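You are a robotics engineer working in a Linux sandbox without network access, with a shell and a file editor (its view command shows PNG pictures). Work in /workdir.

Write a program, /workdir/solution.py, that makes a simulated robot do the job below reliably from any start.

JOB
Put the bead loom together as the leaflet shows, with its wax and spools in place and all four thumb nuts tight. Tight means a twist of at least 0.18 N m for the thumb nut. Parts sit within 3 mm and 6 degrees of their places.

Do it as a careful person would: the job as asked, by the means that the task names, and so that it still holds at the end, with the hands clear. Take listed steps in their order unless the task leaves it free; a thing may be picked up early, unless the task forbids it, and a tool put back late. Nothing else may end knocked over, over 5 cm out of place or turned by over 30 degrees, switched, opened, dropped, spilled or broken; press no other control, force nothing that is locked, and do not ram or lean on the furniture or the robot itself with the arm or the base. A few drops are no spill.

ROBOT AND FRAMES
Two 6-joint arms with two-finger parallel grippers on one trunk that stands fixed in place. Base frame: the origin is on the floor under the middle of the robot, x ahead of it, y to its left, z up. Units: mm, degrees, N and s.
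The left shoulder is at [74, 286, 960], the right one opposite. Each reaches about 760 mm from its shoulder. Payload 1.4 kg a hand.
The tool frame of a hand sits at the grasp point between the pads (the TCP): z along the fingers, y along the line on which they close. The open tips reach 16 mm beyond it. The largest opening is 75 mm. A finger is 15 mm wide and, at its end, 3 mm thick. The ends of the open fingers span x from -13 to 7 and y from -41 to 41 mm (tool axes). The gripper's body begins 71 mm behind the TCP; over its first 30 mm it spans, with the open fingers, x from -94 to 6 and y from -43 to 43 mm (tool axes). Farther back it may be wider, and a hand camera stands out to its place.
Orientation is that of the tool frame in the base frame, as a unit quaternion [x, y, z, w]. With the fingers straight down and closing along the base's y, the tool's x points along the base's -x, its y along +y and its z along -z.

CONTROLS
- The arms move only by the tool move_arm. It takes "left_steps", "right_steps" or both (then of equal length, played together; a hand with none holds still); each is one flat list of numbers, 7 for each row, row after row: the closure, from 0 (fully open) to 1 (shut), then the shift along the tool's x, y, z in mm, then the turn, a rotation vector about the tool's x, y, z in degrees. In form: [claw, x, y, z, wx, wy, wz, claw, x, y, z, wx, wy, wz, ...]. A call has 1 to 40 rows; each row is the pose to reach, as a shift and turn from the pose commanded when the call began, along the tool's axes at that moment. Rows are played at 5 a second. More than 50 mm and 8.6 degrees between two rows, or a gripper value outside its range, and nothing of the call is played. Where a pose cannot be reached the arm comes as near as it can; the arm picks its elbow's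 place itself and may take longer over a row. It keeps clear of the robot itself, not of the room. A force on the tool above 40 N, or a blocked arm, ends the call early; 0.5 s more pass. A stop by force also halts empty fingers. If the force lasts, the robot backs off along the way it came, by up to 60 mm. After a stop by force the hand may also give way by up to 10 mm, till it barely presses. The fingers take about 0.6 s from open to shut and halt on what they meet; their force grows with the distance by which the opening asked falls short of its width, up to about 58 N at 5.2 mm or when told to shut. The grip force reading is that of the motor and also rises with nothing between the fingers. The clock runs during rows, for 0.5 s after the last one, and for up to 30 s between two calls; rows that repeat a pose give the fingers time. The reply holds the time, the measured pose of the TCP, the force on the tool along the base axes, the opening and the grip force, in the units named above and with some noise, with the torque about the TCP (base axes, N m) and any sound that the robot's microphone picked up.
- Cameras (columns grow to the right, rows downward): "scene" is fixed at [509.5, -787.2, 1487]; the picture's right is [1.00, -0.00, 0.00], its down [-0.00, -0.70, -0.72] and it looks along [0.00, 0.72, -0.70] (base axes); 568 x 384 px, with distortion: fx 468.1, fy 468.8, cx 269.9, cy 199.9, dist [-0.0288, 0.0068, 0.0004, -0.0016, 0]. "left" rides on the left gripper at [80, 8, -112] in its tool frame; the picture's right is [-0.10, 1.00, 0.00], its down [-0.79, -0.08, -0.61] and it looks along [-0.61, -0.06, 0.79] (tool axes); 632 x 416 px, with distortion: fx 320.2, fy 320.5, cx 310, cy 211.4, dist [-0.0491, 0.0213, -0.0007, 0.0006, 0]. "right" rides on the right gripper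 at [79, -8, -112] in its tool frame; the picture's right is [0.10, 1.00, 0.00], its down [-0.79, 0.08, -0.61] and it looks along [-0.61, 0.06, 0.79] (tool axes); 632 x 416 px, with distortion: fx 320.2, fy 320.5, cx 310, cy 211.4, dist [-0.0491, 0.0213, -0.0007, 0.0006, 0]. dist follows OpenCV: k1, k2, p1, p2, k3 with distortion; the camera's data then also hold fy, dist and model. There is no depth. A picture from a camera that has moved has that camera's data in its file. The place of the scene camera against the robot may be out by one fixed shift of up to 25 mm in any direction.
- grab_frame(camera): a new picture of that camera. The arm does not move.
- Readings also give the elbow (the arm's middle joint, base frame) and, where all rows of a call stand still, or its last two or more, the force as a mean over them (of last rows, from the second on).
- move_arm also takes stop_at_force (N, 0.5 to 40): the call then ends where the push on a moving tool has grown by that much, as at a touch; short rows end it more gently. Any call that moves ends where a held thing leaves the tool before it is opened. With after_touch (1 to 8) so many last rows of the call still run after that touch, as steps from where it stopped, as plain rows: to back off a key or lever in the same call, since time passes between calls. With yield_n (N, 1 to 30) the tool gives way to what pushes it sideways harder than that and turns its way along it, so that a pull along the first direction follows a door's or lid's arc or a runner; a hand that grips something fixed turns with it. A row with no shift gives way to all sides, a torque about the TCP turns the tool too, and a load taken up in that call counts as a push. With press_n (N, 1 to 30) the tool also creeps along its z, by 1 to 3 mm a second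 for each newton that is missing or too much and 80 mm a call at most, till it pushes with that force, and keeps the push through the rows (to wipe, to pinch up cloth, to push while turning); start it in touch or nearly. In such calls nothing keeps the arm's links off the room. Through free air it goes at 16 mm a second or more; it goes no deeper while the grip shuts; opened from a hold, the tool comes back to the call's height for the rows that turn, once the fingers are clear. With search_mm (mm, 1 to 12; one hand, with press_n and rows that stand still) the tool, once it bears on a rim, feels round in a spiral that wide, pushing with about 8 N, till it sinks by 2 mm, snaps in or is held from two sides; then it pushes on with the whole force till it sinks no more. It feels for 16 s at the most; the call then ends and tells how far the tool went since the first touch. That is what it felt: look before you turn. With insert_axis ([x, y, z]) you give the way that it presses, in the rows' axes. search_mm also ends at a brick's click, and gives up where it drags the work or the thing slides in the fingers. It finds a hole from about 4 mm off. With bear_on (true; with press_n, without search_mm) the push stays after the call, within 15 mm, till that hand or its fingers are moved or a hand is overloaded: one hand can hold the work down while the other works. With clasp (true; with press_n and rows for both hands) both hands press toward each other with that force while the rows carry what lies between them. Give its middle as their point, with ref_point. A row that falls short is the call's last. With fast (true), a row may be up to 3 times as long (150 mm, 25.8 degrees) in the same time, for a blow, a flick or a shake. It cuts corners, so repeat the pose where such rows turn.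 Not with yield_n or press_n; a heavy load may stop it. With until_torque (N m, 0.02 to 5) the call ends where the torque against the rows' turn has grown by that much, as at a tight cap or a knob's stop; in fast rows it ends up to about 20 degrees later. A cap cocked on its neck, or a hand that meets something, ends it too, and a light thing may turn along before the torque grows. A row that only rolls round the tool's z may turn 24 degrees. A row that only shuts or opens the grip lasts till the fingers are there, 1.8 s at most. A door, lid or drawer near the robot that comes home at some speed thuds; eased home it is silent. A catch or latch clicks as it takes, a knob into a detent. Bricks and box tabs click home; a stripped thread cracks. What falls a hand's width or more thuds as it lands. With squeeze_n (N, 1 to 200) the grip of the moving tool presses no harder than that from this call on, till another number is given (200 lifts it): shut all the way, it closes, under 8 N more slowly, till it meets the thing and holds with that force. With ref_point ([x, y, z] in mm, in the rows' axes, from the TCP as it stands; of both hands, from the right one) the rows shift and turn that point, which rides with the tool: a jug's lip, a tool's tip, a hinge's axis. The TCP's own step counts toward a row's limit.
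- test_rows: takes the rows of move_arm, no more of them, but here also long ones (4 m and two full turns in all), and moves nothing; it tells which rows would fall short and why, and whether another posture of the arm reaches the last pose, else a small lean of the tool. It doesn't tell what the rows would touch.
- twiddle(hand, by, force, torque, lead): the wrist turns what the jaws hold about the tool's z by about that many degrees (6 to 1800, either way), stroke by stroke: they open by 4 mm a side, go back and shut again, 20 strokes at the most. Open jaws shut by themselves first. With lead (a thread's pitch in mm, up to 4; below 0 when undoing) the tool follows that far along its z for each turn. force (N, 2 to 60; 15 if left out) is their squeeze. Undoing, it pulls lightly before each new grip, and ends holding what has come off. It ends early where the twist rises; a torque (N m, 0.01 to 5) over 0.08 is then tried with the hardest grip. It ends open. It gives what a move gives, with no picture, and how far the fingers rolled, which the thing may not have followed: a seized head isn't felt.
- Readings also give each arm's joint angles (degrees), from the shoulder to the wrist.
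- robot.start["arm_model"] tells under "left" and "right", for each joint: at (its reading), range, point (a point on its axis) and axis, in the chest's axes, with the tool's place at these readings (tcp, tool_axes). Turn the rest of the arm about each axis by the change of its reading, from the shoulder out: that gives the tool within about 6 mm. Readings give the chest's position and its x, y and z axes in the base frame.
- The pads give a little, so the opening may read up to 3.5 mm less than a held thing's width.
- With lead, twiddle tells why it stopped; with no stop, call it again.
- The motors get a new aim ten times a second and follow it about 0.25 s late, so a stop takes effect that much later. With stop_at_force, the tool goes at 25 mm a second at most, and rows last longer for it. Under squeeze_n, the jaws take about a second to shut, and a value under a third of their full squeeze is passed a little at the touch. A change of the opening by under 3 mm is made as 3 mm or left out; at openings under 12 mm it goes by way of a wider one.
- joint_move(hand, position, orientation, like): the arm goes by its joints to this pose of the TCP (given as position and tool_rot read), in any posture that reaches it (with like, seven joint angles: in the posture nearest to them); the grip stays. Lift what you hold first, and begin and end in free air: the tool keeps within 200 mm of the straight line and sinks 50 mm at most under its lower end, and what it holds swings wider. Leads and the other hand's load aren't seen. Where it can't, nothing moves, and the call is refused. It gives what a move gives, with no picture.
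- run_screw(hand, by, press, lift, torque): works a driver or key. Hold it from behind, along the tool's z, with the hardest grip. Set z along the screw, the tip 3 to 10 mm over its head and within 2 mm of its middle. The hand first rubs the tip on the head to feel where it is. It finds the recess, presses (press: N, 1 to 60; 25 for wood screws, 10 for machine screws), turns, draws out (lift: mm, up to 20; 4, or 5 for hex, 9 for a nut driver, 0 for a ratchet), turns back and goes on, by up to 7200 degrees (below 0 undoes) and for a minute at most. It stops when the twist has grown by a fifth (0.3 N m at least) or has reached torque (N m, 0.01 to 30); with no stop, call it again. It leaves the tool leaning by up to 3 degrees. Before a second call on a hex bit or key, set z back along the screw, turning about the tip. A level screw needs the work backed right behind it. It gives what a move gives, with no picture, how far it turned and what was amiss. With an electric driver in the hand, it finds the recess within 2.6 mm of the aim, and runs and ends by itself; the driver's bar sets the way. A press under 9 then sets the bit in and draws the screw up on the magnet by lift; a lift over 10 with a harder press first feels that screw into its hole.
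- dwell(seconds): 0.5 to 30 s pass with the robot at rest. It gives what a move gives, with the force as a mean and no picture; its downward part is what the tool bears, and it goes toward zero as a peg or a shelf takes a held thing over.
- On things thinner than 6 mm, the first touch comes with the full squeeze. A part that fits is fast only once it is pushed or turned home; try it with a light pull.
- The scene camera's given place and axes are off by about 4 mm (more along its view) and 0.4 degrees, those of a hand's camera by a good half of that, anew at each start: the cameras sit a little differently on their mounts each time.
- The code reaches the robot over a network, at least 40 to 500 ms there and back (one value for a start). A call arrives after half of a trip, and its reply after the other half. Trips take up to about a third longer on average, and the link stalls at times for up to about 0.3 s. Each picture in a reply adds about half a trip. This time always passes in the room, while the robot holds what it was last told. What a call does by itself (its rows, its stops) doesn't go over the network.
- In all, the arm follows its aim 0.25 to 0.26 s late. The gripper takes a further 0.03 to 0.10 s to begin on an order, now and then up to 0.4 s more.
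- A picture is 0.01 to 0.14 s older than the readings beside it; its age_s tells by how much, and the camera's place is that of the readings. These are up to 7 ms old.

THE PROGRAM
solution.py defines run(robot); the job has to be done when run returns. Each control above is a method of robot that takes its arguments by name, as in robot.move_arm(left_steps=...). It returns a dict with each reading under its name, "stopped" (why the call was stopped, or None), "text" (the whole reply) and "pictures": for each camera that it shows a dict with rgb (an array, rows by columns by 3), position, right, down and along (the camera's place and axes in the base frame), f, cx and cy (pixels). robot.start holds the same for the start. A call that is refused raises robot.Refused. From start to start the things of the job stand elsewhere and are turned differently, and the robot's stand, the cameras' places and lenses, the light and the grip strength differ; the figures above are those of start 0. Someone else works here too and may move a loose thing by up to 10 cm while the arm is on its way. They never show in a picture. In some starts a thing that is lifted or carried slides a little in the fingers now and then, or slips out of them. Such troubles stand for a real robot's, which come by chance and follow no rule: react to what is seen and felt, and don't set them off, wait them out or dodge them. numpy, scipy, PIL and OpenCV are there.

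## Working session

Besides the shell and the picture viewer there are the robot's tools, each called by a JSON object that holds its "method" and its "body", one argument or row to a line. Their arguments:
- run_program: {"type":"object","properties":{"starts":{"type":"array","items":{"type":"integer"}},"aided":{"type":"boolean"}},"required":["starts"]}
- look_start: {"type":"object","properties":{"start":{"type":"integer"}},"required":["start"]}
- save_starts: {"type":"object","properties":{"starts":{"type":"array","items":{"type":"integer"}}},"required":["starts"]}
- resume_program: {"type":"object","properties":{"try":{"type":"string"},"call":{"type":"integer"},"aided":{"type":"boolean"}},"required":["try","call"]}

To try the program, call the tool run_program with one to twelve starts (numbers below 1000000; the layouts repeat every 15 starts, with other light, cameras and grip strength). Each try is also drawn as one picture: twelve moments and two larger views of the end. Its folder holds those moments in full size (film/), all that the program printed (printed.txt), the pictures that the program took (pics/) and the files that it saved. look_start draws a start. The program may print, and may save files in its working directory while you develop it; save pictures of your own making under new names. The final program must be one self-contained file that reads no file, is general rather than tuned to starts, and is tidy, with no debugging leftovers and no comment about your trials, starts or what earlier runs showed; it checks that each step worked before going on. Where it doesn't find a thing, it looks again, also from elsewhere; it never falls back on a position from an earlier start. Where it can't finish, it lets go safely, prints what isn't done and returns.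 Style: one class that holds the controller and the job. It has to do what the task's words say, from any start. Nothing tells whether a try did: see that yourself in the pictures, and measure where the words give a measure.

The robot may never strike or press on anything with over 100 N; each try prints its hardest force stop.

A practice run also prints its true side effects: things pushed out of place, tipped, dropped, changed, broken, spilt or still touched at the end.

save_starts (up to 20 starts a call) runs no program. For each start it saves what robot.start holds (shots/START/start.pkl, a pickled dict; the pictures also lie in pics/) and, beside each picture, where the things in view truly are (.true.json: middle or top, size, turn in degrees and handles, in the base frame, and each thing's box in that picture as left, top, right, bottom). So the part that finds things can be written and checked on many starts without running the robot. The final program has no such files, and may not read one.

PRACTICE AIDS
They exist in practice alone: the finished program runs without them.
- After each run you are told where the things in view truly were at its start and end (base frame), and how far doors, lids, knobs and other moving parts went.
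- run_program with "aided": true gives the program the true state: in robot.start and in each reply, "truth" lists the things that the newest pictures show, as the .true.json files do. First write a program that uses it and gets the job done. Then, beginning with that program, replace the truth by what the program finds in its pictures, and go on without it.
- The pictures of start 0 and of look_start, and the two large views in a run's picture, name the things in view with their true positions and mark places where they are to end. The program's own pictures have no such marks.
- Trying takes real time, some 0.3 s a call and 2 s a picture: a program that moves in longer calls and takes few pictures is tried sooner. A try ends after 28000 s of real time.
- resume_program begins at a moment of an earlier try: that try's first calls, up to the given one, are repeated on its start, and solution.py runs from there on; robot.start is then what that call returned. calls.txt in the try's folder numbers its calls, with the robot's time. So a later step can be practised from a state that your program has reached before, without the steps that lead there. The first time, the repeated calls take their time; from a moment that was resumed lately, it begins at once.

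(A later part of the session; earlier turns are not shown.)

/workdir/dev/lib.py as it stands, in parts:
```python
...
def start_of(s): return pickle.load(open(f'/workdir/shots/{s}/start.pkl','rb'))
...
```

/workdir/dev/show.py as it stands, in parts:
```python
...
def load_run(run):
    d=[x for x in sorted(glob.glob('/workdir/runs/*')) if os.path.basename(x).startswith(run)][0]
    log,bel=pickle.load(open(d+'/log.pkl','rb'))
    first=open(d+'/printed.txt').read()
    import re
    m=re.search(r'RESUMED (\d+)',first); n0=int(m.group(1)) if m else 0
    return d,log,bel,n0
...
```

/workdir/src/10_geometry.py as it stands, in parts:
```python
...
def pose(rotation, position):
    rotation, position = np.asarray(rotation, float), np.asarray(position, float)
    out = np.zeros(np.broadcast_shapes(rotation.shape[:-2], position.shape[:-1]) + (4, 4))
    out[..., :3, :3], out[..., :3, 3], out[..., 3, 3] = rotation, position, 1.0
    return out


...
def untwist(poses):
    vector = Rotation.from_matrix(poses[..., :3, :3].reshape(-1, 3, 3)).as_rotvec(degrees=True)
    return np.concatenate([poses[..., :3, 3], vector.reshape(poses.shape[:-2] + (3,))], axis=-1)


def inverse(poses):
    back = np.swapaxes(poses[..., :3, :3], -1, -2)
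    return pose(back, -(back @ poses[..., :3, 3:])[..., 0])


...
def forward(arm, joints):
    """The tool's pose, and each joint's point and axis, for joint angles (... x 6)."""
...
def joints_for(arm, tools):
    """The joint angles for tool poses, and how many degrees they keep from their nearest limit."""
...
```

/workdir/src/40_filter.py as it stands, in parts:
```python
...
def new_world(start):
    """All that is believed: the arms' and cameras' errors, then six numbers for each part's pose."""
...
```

```bash
cd /workdir && cat src/60_motion.py
```

```text
# ---------------------------------------------------------------------------------------- robot

STEPS = ("wax", "spool", "side", "roller", "comb", "nut")
SQUEEZE = dict(wax=18.0, spool=22.0, side=50.0, roller=35.0, comb=40.0, nut=30.0)
NUT_SQUEEZE, NUT_TORQUE = 48.0, 0.24
# A dying shake of the joints, which leaves each in the middle of its friction.
SHAKE = np.outer([1, -0.8, 0.6, -0.45, 0.3, -0.15, 0], [0.5, 0.5, -0.6, 1, 1, 1])


class Setback(Exception):
    """A step didn't go as planned; it may be tried again."""


class LoomBuilder:
    """Holds the controller and the job."""

    def __init__(self, robot):
        self.robot, self.reply = robot, robot.start
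        self.world = new_world(robot.start)
        self.aims = dict(self.world.read)
        self.openings = dict.fromkeys(HANDS, FULL_OPENING)

    # ------------------------------------------------------------------------------------ moving

    def play(self, hand, aims, openings=None, **options):
        """Moves through poses as the arm reads them; tells whether it came through without a stop."""
        aims = np.array(aims).reshape(-1, 4, 4)
        openings = np.broadcast_to(self.openings[hand] if openings is None else openings, len(aims))
        while len(aims):
            rows = np.c_[1 - openings / FULL_OPENING, untwist(inverse(self.aims[hand]) @ aims)][:40]
            count = np.argmax(np.append(np.linalg.norm(rows[:, 4:], axis=1) > 165, True))
            self.reply = self.robot.move_arm(**{hand + "_steps": rows[:count].ravel().tolist()}, **options)
            note_readings(self.world, self.reply)
            self.aims[hand], self.openings[hand] = aims[count - 1], openings[count - 1]
            if self.reply["stopped"] or "out of reach" in self.reply["text"]:
                self.aims[hand] = self.world.read[hand]
                return False
            aims, openings = aims[count:], openings[count:]
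        return True

    def grip(self, hand, opening, **options):
        self.play(hand, [self.aims[hand]] * 2, opening, **options)

    def held(self, hand):
        return next((part for part in self.world.parts if part.known and part.parent == hand), None)

    def travel(self, hand, goal, opening=None):
        """Takes the tool through free air to a true pose."""
        world, load = self.world, self.held(hand)
        opening = self.openings[hand] if opening is None else opening
        points = hand_points(max(opening, world.opening[hand]))
        if load:
            points = np.vstack([points, carry(inverse(where(world, hand)) @ where(world, load), part_points(load.kind))])
        corners = route(world, hand, height_maps(world), points, self.aims[hand], reading_for(world, hand, goal))
        if corners is None:
            raise Setback("there is no clear way for the hand")
        legs = [joint_path(world.arms[hand], leg, 42.0, 8.0) for leg in zip(corners, corners[1:])]
        if not self.play(hand, np.concatenate([np.concatenate([leg, leg[-1:]]) for leg in legs])[:-1], opening):
            raise Setback("the arm was stopped on its way")

    def slide(self, hand, goal, step=12.0, shake=0.0):
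        """Takes the tool straight to a true pose, and shakes it there if asked."""
        arm, aims = self.world.arms[hand], blend(self.aims[hand], reading_for(self.world, hand, goal), step)
        if shake:
            aims = np.concatenate([aims, forward(arm, joints_for(arm, aims[-1])[0] + shake * SHAKE)[0]])
        if not self.play(hand, aims):
            raise Setback("the arm was stopped")

    def settle(self, hand, goal):
        """Brings the tool to rest at a true pose in free air; what it then lacks is made up for from here on."""
        for _ in range(3):
            self.slide(hand, goal, shake=1.0)
            miss = untwist(inverse(self.aims[hand]) @ self.world.read[hand])
            if np.linalg.norm(miss[:3]) < 2.0 and np.linalg.norm(miss[3:]) < 0.8:
                return
            if np.linalg.norm(self.reply[hand + "_contact_force"]) > 12:
                raise Setback("the hand bears on something")
            self.aims[hand] = self.world.read[hand]

    def reach(self, hand, goal):
        """Takes the tool straight to a true pose among the parts, and closes up what friction held back."""
        self.slide(hand, goal, 8.0)
        for _ in range(2):
            miss = goal[:3, 3] - where(self.world, hand)[:3, 3]
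            if np.linalg.norm(miss) > 1.3:
                self.play(hand, [shift(np.clip(miss, -6, 6)) @ self.aims[hand]] * 2)

    def above(self, hand, goal, height):
        """The pose that far over the goal, or as far as the arm can."""
        raised = shift(np.linspace(height, 0, 12)[:, None] * Z) @ goal
        return raised[np.argmax(np.append(joints_for(self.world.arms[hand], reading_for(self.world, hand, raised))[1][:-1] > 1.5, True))]

    def stance(self, hand, swivel, radius, height, lean):
        """A pose over the table, swivelled outwards from straight ahead; it leans more if the wrist needs that."""
        arm, yaw = self.world.arms[hand], swivel if hand == "left" else -swivel
        tools = standing(*arm.base[:2], yaw, height) @ shift(radius * X) @ pointing(0, lean + np.arange(0, 60, 2.0))
        return tools[np.argmax(joints_for(arm, reading_for(self.world, hand, tools))[1] > 3)]

    def park(self, hand):
        goal = self.stance(hand, 45, 250, 1000, 0)
        if np.linalg.norm(goal[:3, 3] - where(self.world, hand)[:3, 3]) > 40:
            self.travel(hand, goal)

    def make_way_for(self, hand):
        self.park(HANDS[1 - HANDS.index(hand)])

    # ------------------------------------------------------------------------------------ seeing

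    def look(self, camera, kinds=(), picture=None):
        """Takes a picture, follows the known parts in it and looks for missed ones and those of the given kinds."""
        world = self.world
        view = prepare(world, picture or self.robot.grab_frame(camera=camera)["pictures"][camera], camera)
        if camera in world.unmounted and not self.held(camera) and fit_fingers(world, view, camera):
            world.unmounted.remove(camera)
        follow_parts(world, view)
        kinds = {*kinds, *(part.kind for part in world.parts if part.known and part.parent is None and part.fit and part.misses)}
        discover(world, view, [kind for kind in kinds if camera != "scene" or not SHAPES[kind].round])
        return view

    def glance(self, hand, swivel, radius, height, kinds):
        self.make_way_for(hand)
        self.travel(hand, self.stance(hand, swivel, radius, height, -4), 8.0)
        self.look(hand, kinds)

    def survey(self):
        """Finds the parts, first in the start's pictures and then from over the table."""
        world, kinds = self.world, [kind for kind in COUNTS if kind != "roller"]
        for camera in ("scene", *HANDS):
            self.look(camera, kinds, self.robot.start["pictures"][camera])
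        for hand, swivels in (("left", (-45, -15, 20)), ("right", (-40, 0, 35))):
            for swivel in swivels:
                self.glance(hand, swivel, 290, 975, kinds)
        self.park("right")
        self.look("scene", kinds)
        for kind in ("bed", "rest"):
            self.search(kind, lambda: getattr(world, kind).known)
        for roller, side in zip([part for part in world.parts if part.kind == "roller"], (-1, 1)):
            set_part(world, roller, world.rest, shift([0, side * REST_AXLE_X, REST_AXLE_HEIGHT]), [3, 0.7, 0.5, 0, 0.3, 0.5])

    def search(self, kind, found):
        """Looks for a kind of part from one place after another, nearest to where one was lost first."""
        world = self.world
        stances = [(hand, swivel, radius, height) for hand in HANDS for swivel in (-55, -25, 5, 35, 65)
                   for radius, height in ((215, 950), (380, 930))]
        lost = [where(world, part)[:3, 3] for part in world.parts if part.kind == kind and not part.known and part.misses]
        if lost:
            stances.sort(key=lambda s: np.linalg.norm(self.stance(s[0], s[1], s[2] + 90, TABLE, 0)[:3, 3] - lost[0]))
        for stance in stances:
            if found():
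                return
            try:
                self.glance(*stance, [kind])
            except Setback:
                continue
        if not found():
            raise Setback(f"a {kind} can't be found")

    def lose(self, part):
        """Gives up the belief in where a part is."""
        set_part(self.world, part, None, where(self.world, part), np.zeros(6))
        part.known, part.misses = False, 1

    def watch_load(self, move):
        """Makes sure that the part is still in the hand, and measures how it sits there."""
        if abs(self.world.opening[move.hand] - move.width) > 6:
            self.lose(move.part)
            raise Setback(f"the {move.part.kind} isn't in the hand")
        self.look(move.hand)

    # --------------------------------------------------------------------------- taking and placing

    def take(self, move):
        """Grips the part and lifts it clear."""
        world, hand, part = self.world, move.hand, move.part
        planned, clear = where(world, part) @ move.take, max(part.model.body[3], 14.0)
        self.make_way_for(hand)
        self.travel(hand, self.above(hand, planned, clear + 45), move.opening)
        for height in (clear + 8, None):
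            loosen(world, part, on_table(2.0, 0.1 if part.model.round else 1.5))
            self.look(hand, [part.kind] if part.parent is None else [])
            if not part.seen:
                self.lose(part)
                raise Setback(f"the {part.kind} isn't where it was")
            goal = where(world, part) @ move.take
            change = untwist(inverse(planned) @ goal)
            if np.linalg.norm(change[:3]) > 15 or np.linalg.norm(change[3:]) > 8:
                raise Setback(f"the {part.kind} stands elsewhere")
            if height:
                self.settle(hand, self.above(hand, goal, height))
        self.reach(hand, goal)
        miss = untwist(inverse(where(world, hand)) @ goal) * [1, 0, 1, 0, 1, 0]
        self.grip(hand, 0.0, squeeze_n=SQUEEZE[part.kind])
        askew = abs(move.take[0, 1]) if part.kind == "comb" else 0.0
        set_part(world, part, hand, twist(miss) @ inverse(move.grip), [1.0 + 10 * askew, 0.5, 1.0, 1.5, 1.0, 1.0])
        self.slide(hand, self.above(hand, where(world, hand), clear + 30), 10.0)
        self.watch_load(move)

    def tool_for(self, move, height=0.0):
        """The tool's pose that holds the part, as it now sits in the hand, this far over its place."""
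        world = self.world
        tools = alike_tools(move.part.kind, inverse(where(world, move.hand)) @ where(world, move.part))
        tool = tools[np.argmax(np.einsum("nij,ij->n", tools[:, :3, :3], move.put[:3, :3]))]
        return shift(height * Z) @ where(world, move.parent) @ move.place @ tool

    def departure(self, move):
        return departure(move.part.kind, inverse(where(self.world, move.parent) @ move.place) @ where(self.world, move.part))

    def bring(self, move):
        """Carries the part over its place and lowers it all the way."""
        world, hand = self.world, move.hand
        entry = ENTRY[move.part.kind] if move.parent else 0.0
        self.travel(hand, self.above(hand, self.tool_for(move), entry + 28))
        for _ in range(4):
            loosen(world, world.bed, on_table(1.0, 0.3))
            self.watch_load(move)
            for _ in range(3):
                self.settle(hand, self.above(hand, self.tool_for(move), entry + 8))
                self.watch_load(move)
                if self.departure(move)[0] < 1.3:
                    break
            if self.lower(move, entry):
                return
            self.slide(hand, self.above(hand, where(world, hand), entry + 20 - self.departure(move)[1]), 6.0)
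        raise Setback(f"the {move.part.kind} doesn't go into its place")

    def lower(self, move, entry):
        """Lets the part down gently, shaking it where it catches; tells whether it came home."""
        hand, levels = move.hand, [height for height in (entry - 8, entry / 2) if height > 3] + [-3.0]
        self.slide(hand, self.tool_for(move, entry + 2), 3.0)
        for height in levels:
            for shake, deeper in ((0.0, 0.0), (0.7, 1.0), (1.2, 3.0), (1.8, 5.0), (None, None)):
                if shake is None:
                    return move.parent is None
                self.slide(hand, self.tool_for(move, height - deeper), 3.0, shake)
                if self.departure(move)[1] < max(height + 4.5, 1.5):
                    break
            loosen(self.world, self.world.bed, on_table(0.5, 0.2))
            self.watch_load(move)
        sideways, upwards, angle = self.departure(move)
        return move.parent is None or (sideways < 3 and upwards < 2.5 and angle < 5)

    def release(self, move):
        """Lets go, backs off and checks that the part sits where it should."""
        world, hand, part = self.world, move.hand, move.part
        self.grip(hand, move.width + 9)
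        hand_over(world, part, move.parent)
        loosen(world, part, np.ones(6))
        loosen(world, world.bed, on_table(1.0, 0.5))
        self.slide(hand, self.above(hand, where(world, hand), max(part.model.body[3], 14.0) + 25), 12.0)
        self.look(hand)
        if move.parent is None:
            return
        sideways, upwards, angle = self.departure(move)
        if not part.seen or sideways > 2.8 or upwards > 2.5 or angle > 5.5:
            hand_over(world, part, None)
            raise Setback(f"the {part.kind} doesn't sit in its place")
        set_part(world, part, world.bed, move.place, [0.8, 0.8, 0.4, 0.2, 0.2, 0.2])

    def set_aside(self, hand):
        """Puts what the hand holds on a free spot of the table."""
        world, part = self.world, self.held(hand)
        width, maps = grips_for(part.kind).width, height_maps(world)
        tools = alike_tools(part.kind, inverse(where(world, hand)) @ where(world, part))
        tools, spots = tools[::1 + len(tools) // 24], free_spots(world, part.kind, maps, 40)
        costs = effort(world, hand, maps, spots[:, None] @ tools, hand_points(width + 9), 25)
        if not np.isfinite(costs).any():
            raise Setback(f"there is no free spot for the {part.kind}")
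        spot, tool = np.unravel_index(np.argmin(costs), costs.shape)
        move = Record(hand=hand, part=part, parent=None, place=spots[spot], put=tools[tool], width=width)
        self.bring(move)
        self.release(move)

    def recover(self):
        """After a setback: raises the hands and empties them."""
        world = self.world
        for hand in HANDS:
            load = self.held(hand)
            if load and abs(world.opening[hand] - grips_for(load.kind).width) > 6:
                self.lose(load)
            if not self.held(hand) and self.openings[hand] == 0:
                self.grip(hand, min(world.opening[hand] + 12, FULL_OPENING))
            tool = where(world, hand)
            if tool[2, 3] < TABLE + 150:
                self.settle(hand, self.above(hand, tool, TABLE + 160 - tool[2, 3]))
            if self.held(hand):
                self.set_aside(hand)

    # ---------------------------------------------------------------------------------- thumb nuts

    def tighten(self, nut):
        """Runs a nut down its stud, stroke by stroke, till the twist stops the hand twice running."""
        world = self.world
        plan = strokes_for(world, height_maps(world, nut), where(world, nut))
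        hand, stops = plan.hand, 0
        if len(plan.tools) * STROKE_STEP < 40:
            raise Setback("a nut can't be reached for turning")
        self.make_way_for(hand)
        self.travel(hand, self.above(hand, where(world, nut) @ plan.tools[0], 30), NUT_OPENING)
        self.look(hand)
        self.settle(hand, self.above(hand, where(world, nut) @ plan.tools[0], 14))
        for _ in range(4 + int(1.5 * 360 * NUT_TRAVEL / NUT_PITCH / (len(plan.tools) * STROKE_STEP))):
            loosen(world, world.bed, on_table(0.7, 0.4))
            loosen(world, nut, [0, 0, 0.4, 0, 0, 0])
            self.look(hand)
            tools = where(world, nut) @ plan.tools
            self.reach(hand, tools[0])
            self.grip(hand, 0.0, squeeze_n=NUT_SQUEEZE)
            if abs(world.opening[hand] - grips_for("nut").width) > 4:
                raise Setback("the hand missed a nut")
            rows = reading_for(world, hand, shift(-2 * Z) @ tools[2::2] if stops else shift(-2 * Z) @ tools[3::3])
            free = self.play(hand, rows, until_torque=NUT_TORQUE, fast=not stops)
            done = 1 + np.argmax(np.einsum("nij,ij->n", tools[:, :3, :3], where(world, hand)[:3, :3]))
            self.grip(hand, NUT_OPENING)
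            stops = 0 if free else stops + 1
            height = where(world, nut)[2, 3] - (where(world, world.bed) @ seats("nut")[0])[2, 3] + NUT_TRAVEL
            nut.base = nut.base @ shift(-min(max(height, 0), done * STROKE_STEP / 360 * NUT_PITCH) * Z)
            if not free:
                self.settle(hand, tools[done - 1])
            if stops >= 2 and done * STROKE_STEP < 50 and height < 2:
                nut.tight = True
                break
            back = np.concatenate([tools[done - 1::-5], tools[:1]])
            self.play(hand, reading_for(world, hand, back), fast=True)
        self.slide(hand, self.above(hand, where(world, hand), 35))
        if not nut.tight:
            raise Setback("a nut doesn't come tight")

    # ------------------------------------------------------------------------------------ the job

    def advance(self, kind):
        """Does the next thing for this step of the leaflet; tells whether there was any."""
        world = self.world
        parts = [part for part in world.parts if part.kind == kind]
        slack = [part for part in parts if kind == "nut" and part.parent is world.bed and not part.tight]
        if slack:
            self.tighten(slack[0])
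        elif free_seats(world, kind):
            self.search(kind, lambda: any(part.known and part.parent is not world.bed for part in parts))
            move = plan_move(world, kind)
            if not np.isfinite(move.cost):
                raise Setback(f"a {kind} can't be reached")
            self.take(move)
            self.bring(move)
            self.release(move)
        else:
            return False
        return True

    def complete(self, kind):
        """Works at one step of the leaflet till it is done, or has gone wrong too often."""
        setbacks, troubled = 0, False
        while True:
            try:
                if troubled:
                    self.recover()
                troubled = False
                if not self.advance(kind):
                    return
            except (Setback, self.robot.Refused) as setback:
                setbacks, troubled = setbacks + 1, True
                print(f"Setback: {setback}.")
                if setbacks > 4 + 2 * COUNTS[kind]:
                    raise

    def undone(self):
        """What is still missing from the loom."""
        world = self.world
        missing = [f"{len(free_seats(world, kind))} x {kind} not in place" for kind in STEPS if free_seats(world, kind)]
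        slack = sum(part.kind == "nut" and not part.tight for part in world.parts)
        return missing + [f"{slack} x nut not tight"] * (slack > 0)

    def build(self):
        try:
            self.survey()
            for kind in STEPS:
                self.complete(kind)
        except (Setback, self.robot.Refused) as setback:
            print(f"Giving up: {setback}.")
        for action in (self.recover, lambda: self.park("left"), lambda: self.park("right")):
            try:
                action()
            except (Setback, self.robot.Refused) as setback:
                print(f"While withdrawing: {setback}.")
        print("Not done: " + "; ".join(self.undone()) + "." if self.undone() else "The loom is assembled.")


def run(robot):
    LoomBuilder(robot).build()
```

```bash
cd /workdir && cat dev/build.sh dev/trace.py dev/wrap.py dev/k1.py dev/k2.py dev/k4.py dev/show.py dev/lib.py; ls runs
```

```text
#!/bin/bash
# build.sh probe.py : sources + spy + probe -> solution.py
cd /workdir; cat src/*.py dev/wrap.py "$@" > solution.py; python3 -m py_compile solution.py && echo built


import functools, os
SHOW=dict(take=0,bring=0,release=0,lower=1,tighten=0,recover=0,set_aside=0,search=None,survey=0,glance=None)
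def _sup(b): return ' '.join(f'{p.kind[:3]}{p.fit.support*100:.0f}{"" if p.seen else "!"}' for p in b.world.parts if p.fit and p.known)
def _truth(b,part):
    P=where(b.world,part)[:3,3]; T=b.robot.things(part.kind)
    return min(T,key=lambda t:np.linalg.norm(np.array(t[0][:2])-P[:2])) if T else None
def _n(b): return len(b.robot.log)-1+getattr(b,'n0',0)
def _rel(b,m):
    T=inverse(where(b.world,m.parent)@m.place)@where(b.world,m.part); k=m.part.kind
    return f'{T[:3,3].round(1)} a{departure(k,T)[2]:.1f}'
_last={}
def TRACE(*a):
    if isinstance(a[0],str): _last['load']=a[1:]
class Traced(LoomBuilder):
    skip_turning=False; stop_after=None
    def say(s,*a): print(f'[{_n(s)} {s.robot.clock:.0f}s]',*a,flush=True)
    def checkpoint(s,name):
        pickle.dump({k:v for k,v in vars(s).items() if k not in('robot','reply')}|{'n0':_n(s)},open(f'ck_{_n(s)}.pkl','wb')); s.say('CHECKPOINT',name)
    def survey(s):
        if hasattr(s,'n0'): return
        super().survey(); s.say('SURVEY',[(p.kind,*where(s.world,p)[:2,3].round().astype(int).tolist()) for p in s.world.parts if p.known],'unknown',[p.kind for p in s.world.parts if not p.known])
    def advance(s,kind):
        if s.stop_after and STEPS.index(kind)>STEPS.index(s.stop_after): return False
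        if free_seats(s.world,kind) or kind=='nut': s.checkpoint(kind)
        return super().advance(kind)
    def look(s,camera,kinds=(),picture=None):
        v=super().look(camera,kinds,picture)
        if not hasattr(s.robot,'beliefs'): s.robot.beliefs={}
        s.robot.beliefs[len(s.robot.log)-1]=(camera,camera_pose(s.world,camera),[(p.kind,where(s.world,p),p.seen,p.fit.support if p.fit else None) for p in s.world.parts if p.known])
        return v
    def take(s,m):
        y=m.take[:3,1]
        s.say(f'TAKE {m.part.kind} {m.hand} cost {m.cost:.1f} lean {tilt(m.grip):.0f} grip {m.grip[:3,3].round()} askew {"" if m.part.model.round else np.degrees(np.arcsin(y[[0,2]])).round()} at {where(s.world,m.part)[:3,3].round()} -> {"seat" if m.parent else "SPOT"} {m.place[:2,3].round()} true',_truth(s,m.part))
        super().take(m); s.say('  taken, width',s.world.opening[m.hand],_truth(s,m.part))
    def reach(s,hand,goal):
        super().reach(hand,goal)
        if not getattr(s,'turning',0): s.say('  reached',_sup(s),'err',(where(s.world,hand)[:3,3]-goal[:3,3]).round(1))
    def watch_load(s,m):
        super().watch_load(m); p=m.part
        s.say('    load',' '.join(f'{b:.2f}/{c}'+'*'*(a==_last['load'][1]) for a,b,c in _last['load'][0]) if p.fit else None,'' if p.seen else 'UNSEEN','in hand',untwist(m.grip@p.base@twist(s.world.mean[p.slot])).round(1) if hasattr(m,'grip') else '','rel',_rel(s,m),'bed',f'{s.world.bed.fit.support:.2f}' if s.world.bed.fit else None,_truth(s,p))
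    def settle(s,hand,goal):
        n=_n(s); super().settle(hand,goal)
        if _n(s)-n>1: s.say('      settled in',_n(s)-n,'F',s.reply[hand+'_contact_force'])
    def slide(s,hand,goal,step=12.0,shake=0.0):
        super().slide(hand,goal,step,shake)
        m=getattr(s,'lowering',None)
        if m: s.say('      down shake',shake,_rel(s,m),'F',s.reply[hand+'_contact_force'],_truth(s,m.part))
    def lower(s,m,e):
        s.lowering=m
        try: r=super().lower(m,e)
        finally: s.lowering=None
        if not r: s.say('  LOWER FAILED')
        return r
    def release(s,m):
        try: super().release(m)
        finally: s.say('  released',_sup(s),_truth(s,m.part),'bed',s.robot.things('bed'))
    def tighten(s,nut):
        if s.skip_turning: nut.tight=True; return
        s.say('TIGHTEN',_truth(s,nut)); s.turning=nut
        try: super().tighten(nut)
        finally: s.turning=0; s.say('  tightened',nut.tight,_truth(s,nut),'bed',s.robot.things('bed'))
    def play(s,hand,aims,openings=None,**o):
        r=super().play(hand,aims,openings,**o)
        if 'until_torque' in o and getattr(s,'turning',0): s.say(f'    stroke {hand} rows {len(aims)} free {r} T',s.reply[hand+'_wrist_torque'],'F',s.reply[hand+'_contact_force'],'w',s.world.opening[hand],'z %.1f'%where(s.world,s.turning)[2,3],_truth(s,s.turning),s.robot.things('bed'))
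        return r
def start_traced(robot,checkpoint=None,**flags):
    if checkpoint:
        b=Traced.__new__(Traced); vars(b).update(pickle.load(open(checkpoint,'rb'))); b.robot=robot; b.reply=robot.start; print('RESUMED',b.n0)
        for p in b.world.parts: p.model=SHAPES[p.kind]
    else: b=Traced(robot)
    vars(b).update(flags); return b


import pickle, time, traceback
np.set_printoptions(linewidth=200, suppress=True, precision=2)
KIND={'loom bed':'bed','thread wax':'wax','warp spool':'spool','loom side':'side','warp roller':'roller','comb bar':'comb','thumb nut':'nut','roller rest':'rest','leaflet':'leaflet'}
class Spy:
    def __init__(s, robot):
        s.robot=robot; s.start=robot.start; s.Refused=robot.Refused; s.log=[('start',{},robot.start)]; s.truth=robot.start.get('truth'); s.clock=0
    def __getattr__(s, name):
        f=getattr(s.robot,name)
        def call(**k):
            r=f(**k); s.log.append((name,k,r)); s.truth=r.get('truth') or s.truth; s.clock=r.get('clock',s.clock)
            n=note(r)
            if name!='grab_frame' and (n or r.get('stopped')): print(f'      [{len(s.log)-1}] {name}',r.get('stopped'),n)
            return r
        return call
    def things(s,kind): return [(t['centre'],t['yaw'],t['tilt']) for t in s.truth or [] if KIND.get(t['name'])==kind]
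def note(r):
    return [l for l in r['text'].split('\n') if l.strip() and not l.startswith(('left_','right_','chest','clock')) and 'joints allow' not in l]
def run(robot):
    spy=Spy(robot); spy.beliefs={}; T0=time.time()
    try: main(spy)
    except Exception: traceback.print_exc(file=__import__('sys').stdout)
    finally:
        for name,k,r in spy.log[1:]:
            for p in (r.get('pictures') or {}).values(): p['rgb']=cv2.imencode('.png',np.asarray(p['rgb']))[1]
        pickle.dump((spy.log,vars(spy).get('beliefs')),open('log.pkl','wb'))
        print('real time %.0f cpu %.0f'%(time.time()-T0,time.process_time()))
"""replay from a checkpoint: readings up to a call, then the picture"""
from show import *
def replay(run,ck,call):
    d,log,bel,n0=load_run(run); b=pickle.load(open(f'{d}/ck_{ck}.pkl','rb')); w=b['world']
    for p in w.parts: p.model=SHAPES[p.kind]
    for i in range(ck+1,call+1):
        n,k,r=log[i-n0]
        if n!='grab_frame': note_readings(w,r)
        else:
            v=prepare(w,picture(log,i-n0),k['camera'])
            if i<call: follow_parts(w,v)
    return w,v,log
if __name__=='__main__':
    w,v,log=replay('013',133,135)
    print('joints 132',log[132][2]['right_joint angles'],'134',log[134][2]['right_joint angles'])
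    for n,s in zip('OFFSET SAG PLAY BASE REM MOUNT'.split(),(OFFSET,SAG,PLAY,BASE,REMAINDER,MOUNT)): print(n,w.mean[SLOTS['right']][s],np.sqrt(np.diag(w.cov))[SLOTS['right']][s])
    rel=lambda s: inverse(where(w,w.bed,s))@camera_pose(w,'right',s)
    C,r=linearised(rel,w.mean); print('cam sd',np.sqrt(np.diag(r@w.cov@r.T)))
    sp=np.array([6,6,6,2,2,2.]); parts=[p for p in w.parts if p.known]; L=[(p.model,inverse(where(w,w.bed))@where(w,p)) for p in parts]
    S=[(m,inverse(C)@at) for m,at in L]; P=[];N=[]
    for m,at in S:
        a,_,b=visible_edges(v,m,at,S,6.0); P.append(carry(at,a)); N.append(b)
    P=np.vstack(P);N=np.vstack(N); lay=np.round(np.arctan2(N[:,1],N[:,0])*6/np.pi).astype(int)%6
    def score(poses,number):
        px=project(v,carry(poses,P)); seen=in_sight(v,px,1); c,r=np.moveaxis(np.where(seen[...,None],np.round(px),0).astype(int),-1,0)
        return np.where(seen,edge_maps(v,(20,12,8,5,2,2)[number])[lay,r,c],.3).mean(-1)
    t=time.time(); off=coarse_search(np.eye(4),np.diag(sp**2),score); print(len(P),off,score(twist(np.array([off,off*0])),5),time.time()-t)
    C2=C@inverse(twist(off)); print('in tool axes',untwist(w.mounts['right']@inverse(C)@C2@inverse(w.mounts['right'])))
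    im=cv2.resize(v.rgb[:,:,::-1],None,fx=2,fy=2)
    for u in project(v,carry(twist(off),P)): cv2.circle(im,tuple(np.round(u*2).astype(int)),1,(0,255,0),-1)
    sheet([im],1)
"""true camera poses relative to the bed for each hand picture, by joint fit to the final layout"""
from show import *
def scene_fit(v,C,L,sp):
    S=[(m,inverse(C)@at) for m,at in L]; P=[];N=[]
    for m,at in S:
        a,_,b=visible_edges(v,m,at,S,6.0); P.append(carry(at,a)); N.append(b)
    P=np.vstack(P);N=np.vstack(N); lay=np.round(np.arctan2(N[:,1],N[:,0])*6/np.pi).astype(int)%6
    if len(P)<100: return C,0,0,len(P)
    def score(poses,number):
        px=project(v,carry(poses,P)); seen=in_sight(v,px,1); c,r=np.moveaxis(np.where(seen[...,None],np.round(px),0).astype(int),-1,0)
        return np.where(seen,edge_maps(v,(20,12,8,5,2,2)[number])[lay,r,c],.3).mean(-1)
    off=coarse_search(np.eye(4),np.diag(np.array(sp)**2),score); s=score(twist(np.array([off,off*0])),5)
    return (C@inverse(twist(off)) if s[0]>s[1]+.03 else C),s[0],s[1],len(P)
if __name__=='__main__':
    d,log,bel,n0=load_run(sys.argv[1]); w=new_world(log[0][2]); out=[]; last={}
    for i,(n,k,r) in enumerate(log[1:300],1):
        if n!='grab_frame':
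            for h in HANDS:
                q=np.delete(r[h+'_joint angles'],2); o=last.get(h,(q,q*0)); last[h]=(q,np.where(abs(q-o[0])>.4,np.sign(q-o[0]),o[1]))
            note_readings(w,r); continue
        c,C,parts=bel[i]
        if c=='scene': continue
        B=[p for p in parts if p[0]=='bed'][0]
        v=prepare(w,picture(log,i),c); read=v.given@inverse(w.mounts[c])
        L=[(SHAPES[p[0]],p[1]) for p in parts if np.linalg.norm(p[1][:3,3]-carry(C,[0,0,130]))>60 or p[1][2,3]<745]
        C2,a,b,n=scene_fit(v,C,L,[5,5,5,1.5,1.5,1.5]); print(i,c,'%.2f %.2f'%(a,b),n,untwist(inverse(C)@C2),last[c][0])
        if max(a,b)>.5: out.append((i,c,read,inverse(B[1])@C2,last[c][1]))
    pickle.dump(out,open('/tmp/cams.pkl','wb'))
from lib import *
from scipy.optimize import least_squares
w,out=pickle.load(open(f'/tmp/cams{sys.argv[1]}.pkl','rb')); hand=sys.argv[2]; arm=w.arms[hand]
D=[];
for o in out:
    if o[1]==hand and (not D or np.abs(untwist(inverse(D[-1][2])@o[2])).max()>25): D.append(o)
R=np.array([o[2] for o in D]); C=np.array([o[3] for o in D]); Hs=np.array([np.linalg.cholesky(o[4]@np.linalg.inv(np.eye(6)+np.diag([.5,.5,.5,.1,.1,.1])**2@o[4])+1e-6*np.eye(6)).T for o in D]); dirs=np.array([o[5] for o in D])
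Q=joints_for(arm,R)[0]
def model(x,opts):
    e=np.zeros((len(R),36))+x[:36]; k=36; q=np.radians(Q)
    extra=np.zeros((len(R),6))
    if 'gain' in opts: extra+=x[k:k+6]*(Q-arm.at)/60; k+=6
    if 'sin' in opts: extra+=x[k:k+6]*np.sin(q)+x[k+6:k+12]*np.cos(q); k+=12
    if 'sin2' in opts: extra+=x[k:k+6]*np.sin(2*q)+x[k+6:k+12]*np.cos(2*q); k+=12
    if 'dir' in opts: extra+=x[k:k+6]*dirs; k+=6
    e[:,OFFSET]+=extra
    a=arm
    T=true_tool(arm,e,R)
    if 'links' in opts:
        ch=np.eye(4); P=forward(arm,Q)[1]; d=np.zeros((len(R),3))
        for j in range(1,5): d+=unit(P[:,j+1]-P[:,j])*x[k]*3; k+=1
        T=shift(d)@T
    for o in opts:
        if o.startswith('st'):
            f={'st50':np.maximum(0,(50-Q[:,2])/20),'st45':np.maximum(0,(45-Q[:,2])/15),'st60q':np.maximum(0,(60-Q[:,2])/30)**2,'st70c':np.maximum(0,(70-Q[:,2])/40)**3,'stsig':1/(1+np.exp((Q[:,2]-35)/5))*1.4,'stinv':(30/Q[:,2])**3}[o]
            r=unit((T[:,:3,3]-arm.base)*[1,1,0]); F=pose(np.stack([r,np.cross(Z,r),0*r+Z],-1),T[:,:3,3]); T=F@twist(f[:,None]*x[k:k+6]*[6,6,6,.5,.5,.5])@inverse(F)@T; k+=6
    if 'scale' in opts:
        T=T.copy(); T[:,:3,3]+=(x[k]*.5)*(T[:,:3,3]-R[:,:3,3]); k+=1
    if 'lin' in opts:
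        T=shift((R[:,:3,3]-[450,arm.base[1],850])@x[k:k+9].reshape(3,3)*.01)@T; k+=9
    if 'tool' in opts: T=T@twist(x[k:k+6]*[4,4,4,1,1,1]); k+=6
    return T@w.mounts[hand]@twist(x[MOUNT]),k
for opts in ([],['st50'],['st45'],['st60q'],['st70c'],['stsig'],['stinv'],['st50','tool'],['st50','scale'],['st50','lin'],['st50','gain'],['st50','sin']):
    n=model(np.zeros(100),opts)[1]; x0=np.r_[ARM_ERRORS,np.zeros(n-36)]; sp=np.r_[np.maximum(ARM_SPREAD,1e-4),np.ones(n-36)]; sp[REMAINDER]=1e-4
    def res(z):
        e=untwist(inverse(model(x0+z*sp,opts)[0])@C); return np.r_[np.einsum('nij,nj->ni',Hs,e).ravel(),z]
    s=least_squares(res,np.zeros(n)); x=x0+s.x*sp; e=untwist(inverse(model(x,opts)[0]@inverse(w.mounts[hand]))@C@inverse(w.mounts[hand]))
    print(opts,len(D),'chi2 %.0f prior %.0f'%((s.fun[:-n]**2).sum(),(s.x**2).sum()),'rms',np.sqrt((e**2).mean(0)),'max %.1f'%np.linalg.norm(e[:,:3],axis=1).max(),'\n     extra',x[36:])
    if len(sys.argv)>3 and opts==[o for o in sys.argv[3].split(',') if o]:
        print(x[:36].reshape(6,6))
        for o,q,ee,c in zip(D,Q,e,C): T=c@inverse(w.mounts[hand]); r=unit((T[:3,3]-arm.base)*[1,1,0]); F=np.array([r,np.cross(Z,r),Z]); print(o[0],q.round(),'rad,tan,z',F@T[:3,:3]@ee[:3],F@T[:3,:3]@ee[3:],'raw',F@T[:3,:3]@untwist(inverse(o[2])@T)[:3],F@T[:3,:3]@untwist(inverse(o[2])@T)[3:])
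"""show.py run call[,call..] [scale] [crop x0,y0,x1,y1] : pictures with the beliefs after each look"""
from lib import *
import os
def load_run(run):
    d=[x for x in sorted(glob.glob('/workdir/runs/*')) if os.path.basename(x).startswith(run)][0]
    log,bel=pickle.load(open(d+'/log.pkl','rb'))
    first=open(d+'/printed.txt').read()
    import re
    m=re.search(r'RESUMED (\d+)',first); n0=int(m.group(1)) if m else 0
    return d,log,bel,n0
def picture(log,i,cam=None):
    name,k,r=log[i]; p=dict(r['pictures'][cam or k['camera']])
    if np.asarray(p['rgb']).ndim<3: p['rgb']=cv2.imdecode(p['rgb'],1)
    return p
def drawn(log,bel,i,k=2,draw=True):
    cam,C,parts=bel[i]; view=read_picture(picture(log,i,cam))
    im=cv2.resize(view.rgb[:,:,::-1],None,fx=k,fy=k,interpolation=cv2.INTER_CUBIC); back=inverse(C); S=[(SHAPES[p[0]],back@p[1]) for p in parts]
    for kind,P,seen,sup in parts if draw else []:
        _,px,_=visible_edges(view,SHAPES[kind],back@P,S,5.0)
        for u in px: cv2.circle(im,tuple(np.round(((u+.5)*k-.5)*16).astype(int)),18,(0,255,0) if seen else (255,0,255),-1,cv2.LINE_AA,4)
        if len(px): cv2.putText(im,kind+(' %.2f'%sup if sup else ''),tuple(np.maximum(px.min(0)*k,12).astype(int)),0,.5,(0,0,0),1,cv2.LINE_AA)
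    return im
if __name__=='__main__':
    d,log,bel,n0=load_run(sys.argv[1]); ims=[]
    k=float(sys.argv[3]) if len(sys.argv)>3 else 1.4
    for c in sys.argv[2].split(','):
        raw=c.endswith('r'); c=int(c.rstrip('r')); i=min(bel,key=lambda j:abs(j-(c-n0)+.1)); im=drawn(log,bel,i,k,not raw)
        if len(sys.argv)>4: x0,y0,x1,y1=[int(k*int(v)) for v in sys.argv[4].split(',')]; im=im[y0:y1,x0:x1].copy()
        cv2.putText(im,str(i+n0),(5,im.shape[0]-8),0,.7,(0,255,255),2); ims.append(im)
    sheet(ims,2 if len(ims)<=4 else 3)
import glob,pickle,json,sys,time
exec(compile(''.join(open(f).read() for f in sorted(glob.glob('/workdir/src/*.py'))),'/workdir/solution.py','exec'))
np.set_printoptions(linewidth=200,suppress=True,precision=2)
KIND={'loom bed':'bed','thread wax':'wax','warp spool':'spool','loom side':'side','warp roller':'roller','comb bar':'comb','thumb nut':'nut','roller rest':'rest','leaflet':'leaflet'}
def true_pose(t):
    k=KIND[t['name']]; x,y,z=t['centre']
    return standing(x,y,t['yaw']+(90 if k in('comb','roller','rest') else 0), z-0.4 if k=='roller' else TABLE)
def layout(s):
    T={}
    for c in ['scene','left','right']:
        for t in json.load(open(f'/workdir/shots/{s}/pics/000_{c}.true.json'))['things']:
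            T[(t['name'],tuple(t['centre']))]=t
    return [t for k,t in sorted(T.items())]
def start_of(s): return pickle.load(open(f'/workdir/shots/{s}/start.pkl','rb'))
def overlay(world,view,k=2):
    im=cv2.resize(view.rgb[:,:,::-1],None,fx=k,fy=k,interpolation=cv2.INTER_CUBIC)
    back=inverse(camera_pose(world,view.camera)); S=[(p.model,back@where(world,p)) for p in world.parts if p.known]
    for p in world.parts:
        if not p.known: continue
        _,px,_=visible_edges(view,p.model,back@where(world,p),S)
        for u in px: cv2.circle(im,tuple(np.round(((u+.5)*k-.5)*16).astype(int)),14,(0,255,0) if p.seen else (255,0,255),-1,cv2.LINE_AA,4)
        if len(px): cv2.putText(im,p.kind+(' %.2f'%p.fit.support if p.fit else ''),tuple((px.min(0)*k).astype(int)),0,.45,(0,0,0),1,cv2.LINE_AA)
    return im
def sheet(ims,cols,sc=1,name='/workdir/v/a.png'):
    ims=[cv2.resize(i,None,fx=sc,fy=sc,interpolation=cv2.INTER_AREA) for i in ims]
    H=max(i.shape[0] for i in ims);W=max(i.shape[1] for i in ims)
    ims=[cv2.copyMakeBorder(i,0,H-i.shape[0],0,W-i.shape[1],0) for i in ims]
    while len(ims)%cols: ims.append(ims[0]*0)
    cv2.imwrite(name,np.vstack([np.hstack(ims[i:i+cols]) for i in range(0,len(ims),cols)]))
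def compare(world,truth):
    """errors of known parts against the truth, after aligning on all matched parts"""
    T=[(KIND[t['name']],true_pose(t),t) for t in truth if t['name'] in KIND]; pairs=[]; extra=[]
    for p in world.parts:
        if not p.known: continue
        P=where(world,p)
        if p.kind=='leaflet': continue
        c=[(np.linalg.norm(B[:2,3]-P[:2,3]),i) for i,(k,B,t) in enumerate(T) if k==p.kind]
        if c and min(c)[0]<45: pairs.append((p,P,T[min(c)[1]][1],min(c)[1]))
        else: extra.append((p.kind,P[:2,3].round()))
    a=np.array([complex(*P[:2,3]) for _,P,_,_ in pairs]); b=np.array([complex(*B[:2,3]) for _,_,B,_ in pairs])
    if len(a)>1:
        r=np.sum((b-b.mean())*np.conj(a-a.mean())); r/=abs(r); e=np.abs((a-a.mean())*r+b.mean()-b)
    else: e=np.zeros(len(a))
    miss=[k for i,(k,B,t) in enumerate(T) if i not in [q[3] for q in pairs] and k!='leaflet']
    return ' '.join(f'{p.kind}:{x:.1f}' for (p,*_),x in zip(pairs,e))+f' | missing {miss} extra {extra}'
002_start1
003_start6
004_start13
005_start13
006_start13
007_start13
008_start13
009_start13
010_start13
011_start13
012_start5
013_start5
014_start5
```

```bash
cd /workdir/dev && cat probe.py k3.py k5.py; cat > k6.py <<'EOF'
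from show import *
d,log,bel,n0=load_run(sys.argv[1]); w=new_world(start_of(5))
last=None
for i,(n,k,r) in enumerate(log):
    if n=='grab_frame': continue
    h='right'
    q=np.delete(r[h+'_joint angles'],2); R=pose(Rotation.from_quat(r[h+'_tool_rot']).as_matrix(),r[h+'_position'])
    if last is not None and np.abs(q-last).max()<3: continue
    last=q
    F=forward(w.arms[h],q)[0]; print(i,q,'ik-q',joints_for(w.arms[h],R)[0]-q,'fk-read',F[:3,3]-R[:3,3],untwist(inverse(R)@F)[3:])
EOF
python3 k6.py 014 | head -60
```

```text
def main(robot):
    b=start_traced(robot,'/workdir/runs/013_start5/ck_133.pkl'); w=b.world; arm=w.arms['right']
    def go(sw,r,roll,z=900):
        tools=standing(*arm.base[:2],sw,z)@shift(r*X)@pointing(0,np.arange(0,60,2.0),roll)
        T=tools[np.argmax(joints_for(arm,tools)[1]>4)]
        q0,q1=joints_for(arm,np.array([b.aims['right'],T]))[0]
        b.play('right',joint_path(arm,[q0,q1],42.,8.),8.0); b.play('right',[b.aims['right']]*2)
        robot.grab_frame(camera='right'); robot.beliefs[len(robot.log)-1]=('right',camera_pose(w,'right'),[(p.kind,where(w,p),True,None) for p in w.parts if p.known])
    for r in (400,460,500,540,570,590,610): go(19,r,100)
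    for sw in (30,25,14,8,2,19): go(sw,600,100)
    for roll in (60,-70,-100): go(19,600,roll)
    for sw in (8,-2,-12): go(sw,600,-100)
    for r in (570,540,500,460,400): go(-5,r,-70)
"""true camera poses in the base frame for each hand picture, by joint fit to the true layout"""
from k2 import *
LOW=dict(bed=44,rest=13,side=23,comb=9,spool=20,wax=10,nut=8.3,roller=0)
def tp(t):
    k=KIND[t['name']]; x,y,z=t['centre']
    return k,standing(x,y,t['yaw']+(90 if k in('comb','roller','rest') else 0),z-LOW[k] if z-LOW[k]>742 else 740)
def refine(v,C,L):
    for blur in (3,2,1.2,1):
        S=[(m,inverse(C)@at) for m,at in L]; A=[];B=[];W=[]
        for m,at in S:
            a,px,n=visible_edges(v,m,at,S,3.0)
            if len(a)<5: continue
            st,sg=find_steps(v,px,n,6); w=sg*np.exp(-.5*(st/blur)**2); w/=w.sum(1,keepdims=True)+.15
            A.append(np.einsum('na,nai->ni',n,pixel_change(v,np.eye(4),carry(at,a)))); B.append((w*st).sum(1)); W.append(w.sum(1))
        if not A: return C,None,0
        A,B,W=np.vstack(A),np.concatenate(B),np.concatenate(W); H=A.T@(A*W[:,None])
        C=C@inverse(twist(np.linalg.solve(H+np.eye(6)*.3,A.T@B)))
    return C,H/len(A)*20,W.mean()
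if __name__=='__main__':
    d,log,bel,n0=load_run(sys.argv[1]); w=new_world(log[0][2]); out=[]; last={}
    for i,(n,k,r) in enumerate(log[1:int(sys.argv[2])],1):
        if n!='grab_frame':
            for h in HANDS:
                q=np.delete(r[h+'_joint angles'],2); o=last.get(h,(q,q*0)); last[h]=(q,np.where(abs(q-o[0])>.4,np.sign(q-o[0]),o[1]))
            note_readings(w,r); continue
        c,C,parts=bel[i]
        if c=='scene': continue
        B=[p for p in parts if p[0]=='bed'][0][1]
        v=prepare(w,picture(log,i),c); read=v.given@inverse(w.mounts[c])
        T=[tp(t) for t in r['truth'] if t['name'] in KIND and t['name']!='leaflet' and (t['foot_top_z'][0]<742 or t['name']=='loom side' and t['centre'][2]==781 and w.opening[c]>20)]
        TB=[tp(t)[1] for t in log[0][2]['truth'] if t['name']=='loom bed'][0]
        if abs(wrap(heading(TB)-heading(B)))>90: TB=TB@turn(Z,180.)
        C=TB@inverse(B)@C; L=[(SHAPES[k],P) for k,P in T]
        if not L: continue
        C2,a,b,n=scene_fit(v,C,L,[5,5,5,1.5,1.5,1.5]); C2,H,sup=refine(v,C2,L)
        if H is None: continue
        print(i,c,'%.2f %.2f %.2f'%(a,b,sup),n,untwist(inverse(C)@C2),last[c][0])
        if sup>.45: out.append((i,c,read,C2,H,last[c][1]))
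    pickle.dump((w,out),open(f'/tmp/cams{sys.argv[1]}.pkl','wb'))
from k3 import *
d,log,bel,n0=load_run('014'); w,out=pickle.load(open('/tmp/cams290.pkl','rb')) if os.path.exists('/tmp/cams290.pkl') else pickle.load(open('/tmp/cams013.pkl','rb'))
log0=load_run('013')[1]; TB0=[tp(t)[1] for t in log0[0][2]['truth'] if t['name']=='loom bed'][0]; arm=w.arms['right']; new=[]
for i,(n,k,r) in enumerate(log[1:],1):
    if n!='grab_frame': note_readings(w,r); continue
    c,C,parts=bel[i]; B=[p for p in parts if p[0]=='bed'][0][1]
    v=prepare(w,picture(log,i),c); read=v.given@inverse(w.mounts[c])
    T=[tp(t) for t in r['truth'] if t['name'] in KIND and t['name']!='leaflet']
    TB=TB0@turn(Z,180.) if abs(wrap(heading(TB0)-heading(B)))>90 else TB0
    C=TB@inverse(B)@C; L=[(SHAPES[k],P) for k,P in T]
    if not L: continue
    C2,a,b,n=scene_fit(v,C,L,[5,5,5,1.5,1.5,1.5]); C2,H,sup=refine(v,C2,L)
    if H is None: continue
    T=C2@inverse(w.mounts[c]); rr=unit((T[:3,3]-arm.base)*[1,1,0]); F=np.array([rr,np.cross(Z,rr),Z])@T[:3,:3]; e=untwist(inverse(read)@T); e2=untwist(w.mounts[c]@inverse(C)@T)
    print(i,'%.2f'%sup,n,joints_for(arm,read)[0].round(),T[:3,3].round(),'raw',(F@e[:3]).round(1),(F@e[3:]).round(1),'vs belief',(F@e2[:3]).round(1),(F@e2[3:]).round(1))
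    if sup>.5: new.append((1000+i,c,read,C2,H,np.zeros(6)))
pickle.dump((w,out+new),open('/tmp/cams014.pkl','wb'))
0 [ 12.3  39.9  75.3  50.6  65.9 -60.2] ik-q [ 0.01 -0.1   0.08 -0.03  0.03  0.03] fk-read [ 0.1   0.07 -0.37] [-0.05 -0.    0.  ]
1 [12.7 29.  85.8 64.2 89.7 93.3] ik-q [ 0.   -0.02  0.07 -0.07 -0.04 -0.09] fk-read [ 0.1  -0.09  0.11] [ 0.03 -0.05  0.09]
4 [13.6 42.5 62.8 73.3 89.6 94.1] ik-q [-0.04  0.08 -0.15  0.09 -0.04 -0.03] fk-read [-0.25  0.2  -0.07] [-0.02 -0.04 -0.01]
7 [13.8 53.7 43.2 79.8 89.5 94.6] ik-q [ 0.04  0.13 -0.16  0.14  0.04  0.08] fk-read [ 0.1  -0.14  0.42] [-0.1   0.04 -0.04]
10 [14.1 56.2 39.2 73.6 89.1 95.1] ik-q [-0.06 -0.01 -0.02  0.01 -0.04 -0.02] fk-read [-0.21  0.48 -0.2 ] [ 0.02 -0.03 -0.04]
13 [13.8 59.3 34.5 68.9 88.5 95.1] ik-q [-0.05 -0.15  0.29 -0.1  -0.11 -0.06] fk-read [0.37 0.36 0.  ] [-0.05 -0.09  0.01]
16 [13.8 61.3 32.3 65.1 88.2 95.2] ik-q [-0.06  0.   -0.01  0.01 -0.12 -0.01] fk-read [-0.06  0.28 -0.1 ] [-0.01 -0.1  -0.04]
19 [14.4 59.4 39.7 54.4 88.  95.7] ik-q [-0.   -0.07  0.06 -0.07  0.03 -0.01] fk-read [-0.16  0.13 -0.47] [0.08 0.03 0.01]
22 [25.  57.  43.  55.2 87.7 95.6] ik-q [ 0.03  0.06 -0.11  0.11 -0.01  0.01] fk-read [ 0.2  -0.22  0.11] [-0.06 -0.02  0.01]
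25 [20.  57.7 40.3 56.5 87.7 95.2] ik-q [-0.02 -0.21  0.28 -0.22 -0.06 -0.03] fk-read [-0.07  0.11 -0.78] [ 0.14 -0.06  0.02]
28 [ 9.3 58.6 39.1 56.9 87.7 95.4] ik-q [-0.01 -0.03  0.04 -0.03  0.04  0.08] fk-read [-0.14  0.25 -0.11] [ 0.03  0.04 -0.09]
31 [ 3.  59.  39.1 56.8 87.6 95.3] ik-q [ 0.09 -0.19  0.39 -0.17  0.13  0.12] fk-read [ 0.46 -0.47  0.26] [-0.03  0.1  -0.04]
34 [-2.7 58.9 41.1 55.8 87.8 95.6] ik-q [ 0.01 -0.25  0.52 -0.28  0.   -0.02] fk-read [ 0.5  -0.11  0.13] [ 0.01 -0.    0.04]
37 [14.2 59.  38.8 57.  87.5 95.8] ik-q [ 0.03 -0.09  0.1  -0.04  0.04  0.01] fk-read [ 0.16 -0.18 -0.3 ] [0.03 0.02 0.02]
40 [15.  60.1 35.2 53.6 87.9 56.7] ik-q [-0.01 -0.19  0.54 -0.33  0.02 -0.04] fk-read [0.23 0.25 0.81] [-0.03  0.01  0.04]
43 [ 23.4  61.3  34.1  55.7  91.9 -66.1] ik-q [ 0.01 -0.27  0.72 -0.41  0.08  0.09] fk-read [0.47 0.3  0.96] [ 0.01 -0.08 -0.08]
46 [ 23.7  58.2  40.9  56.2  91.8 -95.6] ik-q [-0.01 -0.    0.04 -0.04  0.   -0.04] fk-read [-0.09  0.12  0.16] [-0.   -0.    0.03]
49 [ 12.9  58.5  38.5  57.7  91.8 -95.8] ik-q [ 0.01 -0.11  0.18 -0.12  0.04 -0.06] fk-read [ 0.01  0.07 -0.25] [-0.04 -0.04  0.06]
52 [  2.6  58.9  38.1  58.   91.5 -95.8] ik-q [ 0.02 -0.04 -0.    0.   -0.04  0.04] fk-read [-0.03 -0.32 -0.41] [-0.05  0.04 -0.02]
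55 [ -7.   58.6  39.3  57.3  91.6 -95.4] ik-q [ 0.06  0.14 -0.24  0.25  0.04  0.01] fk-read [ 0.17 -0.5   0.32] [0.14 0.   0.05]
58 [ -0.4  58.2  38.3  60.8  91.2 -66. ] ik-q [-0.01 -0.08  0.18 -0.07 -0.05 -0.08] fk-read [0.21 0.07 0.15] [0.04 0.03 0.07]
61 [ -0.5  60.4  30.8  73.5  90.7 -65.7] ik-q [ 0.06 -0.21  0.43 -0.22  0.04 -0.04] fk-read [ 0.22 -0.43  0.11] [-0.   -0.02  0.1 ]
64 [ -0.2  57.9  36.3  79.2  90.1 -65.6] ik-q [ 0.03 -0.19  0.45 -0.18  0.06  0.05] fk-read [ 0.63 -0.09  0.37] [ 0.05 -0.09 -0.01]
67 [ -0.1  51.3  48.1  79.7  89.6 -65.2] ik-q [-0.01 -0.05  0.08  0.04  0.01 -0.  ] fk-read [ 0.43  0.14 -0.09] [ 0.06 -0.03 -0.01]
70 [  0.5  34.3  77.2  68.   89.7 -64.7] ik-q [-0.   -0.13  0.12 -0.14  0.04  0.1 ] fk-read [-0.05  0.14 -0.34] [-0.14  0.03 -0.11]
```

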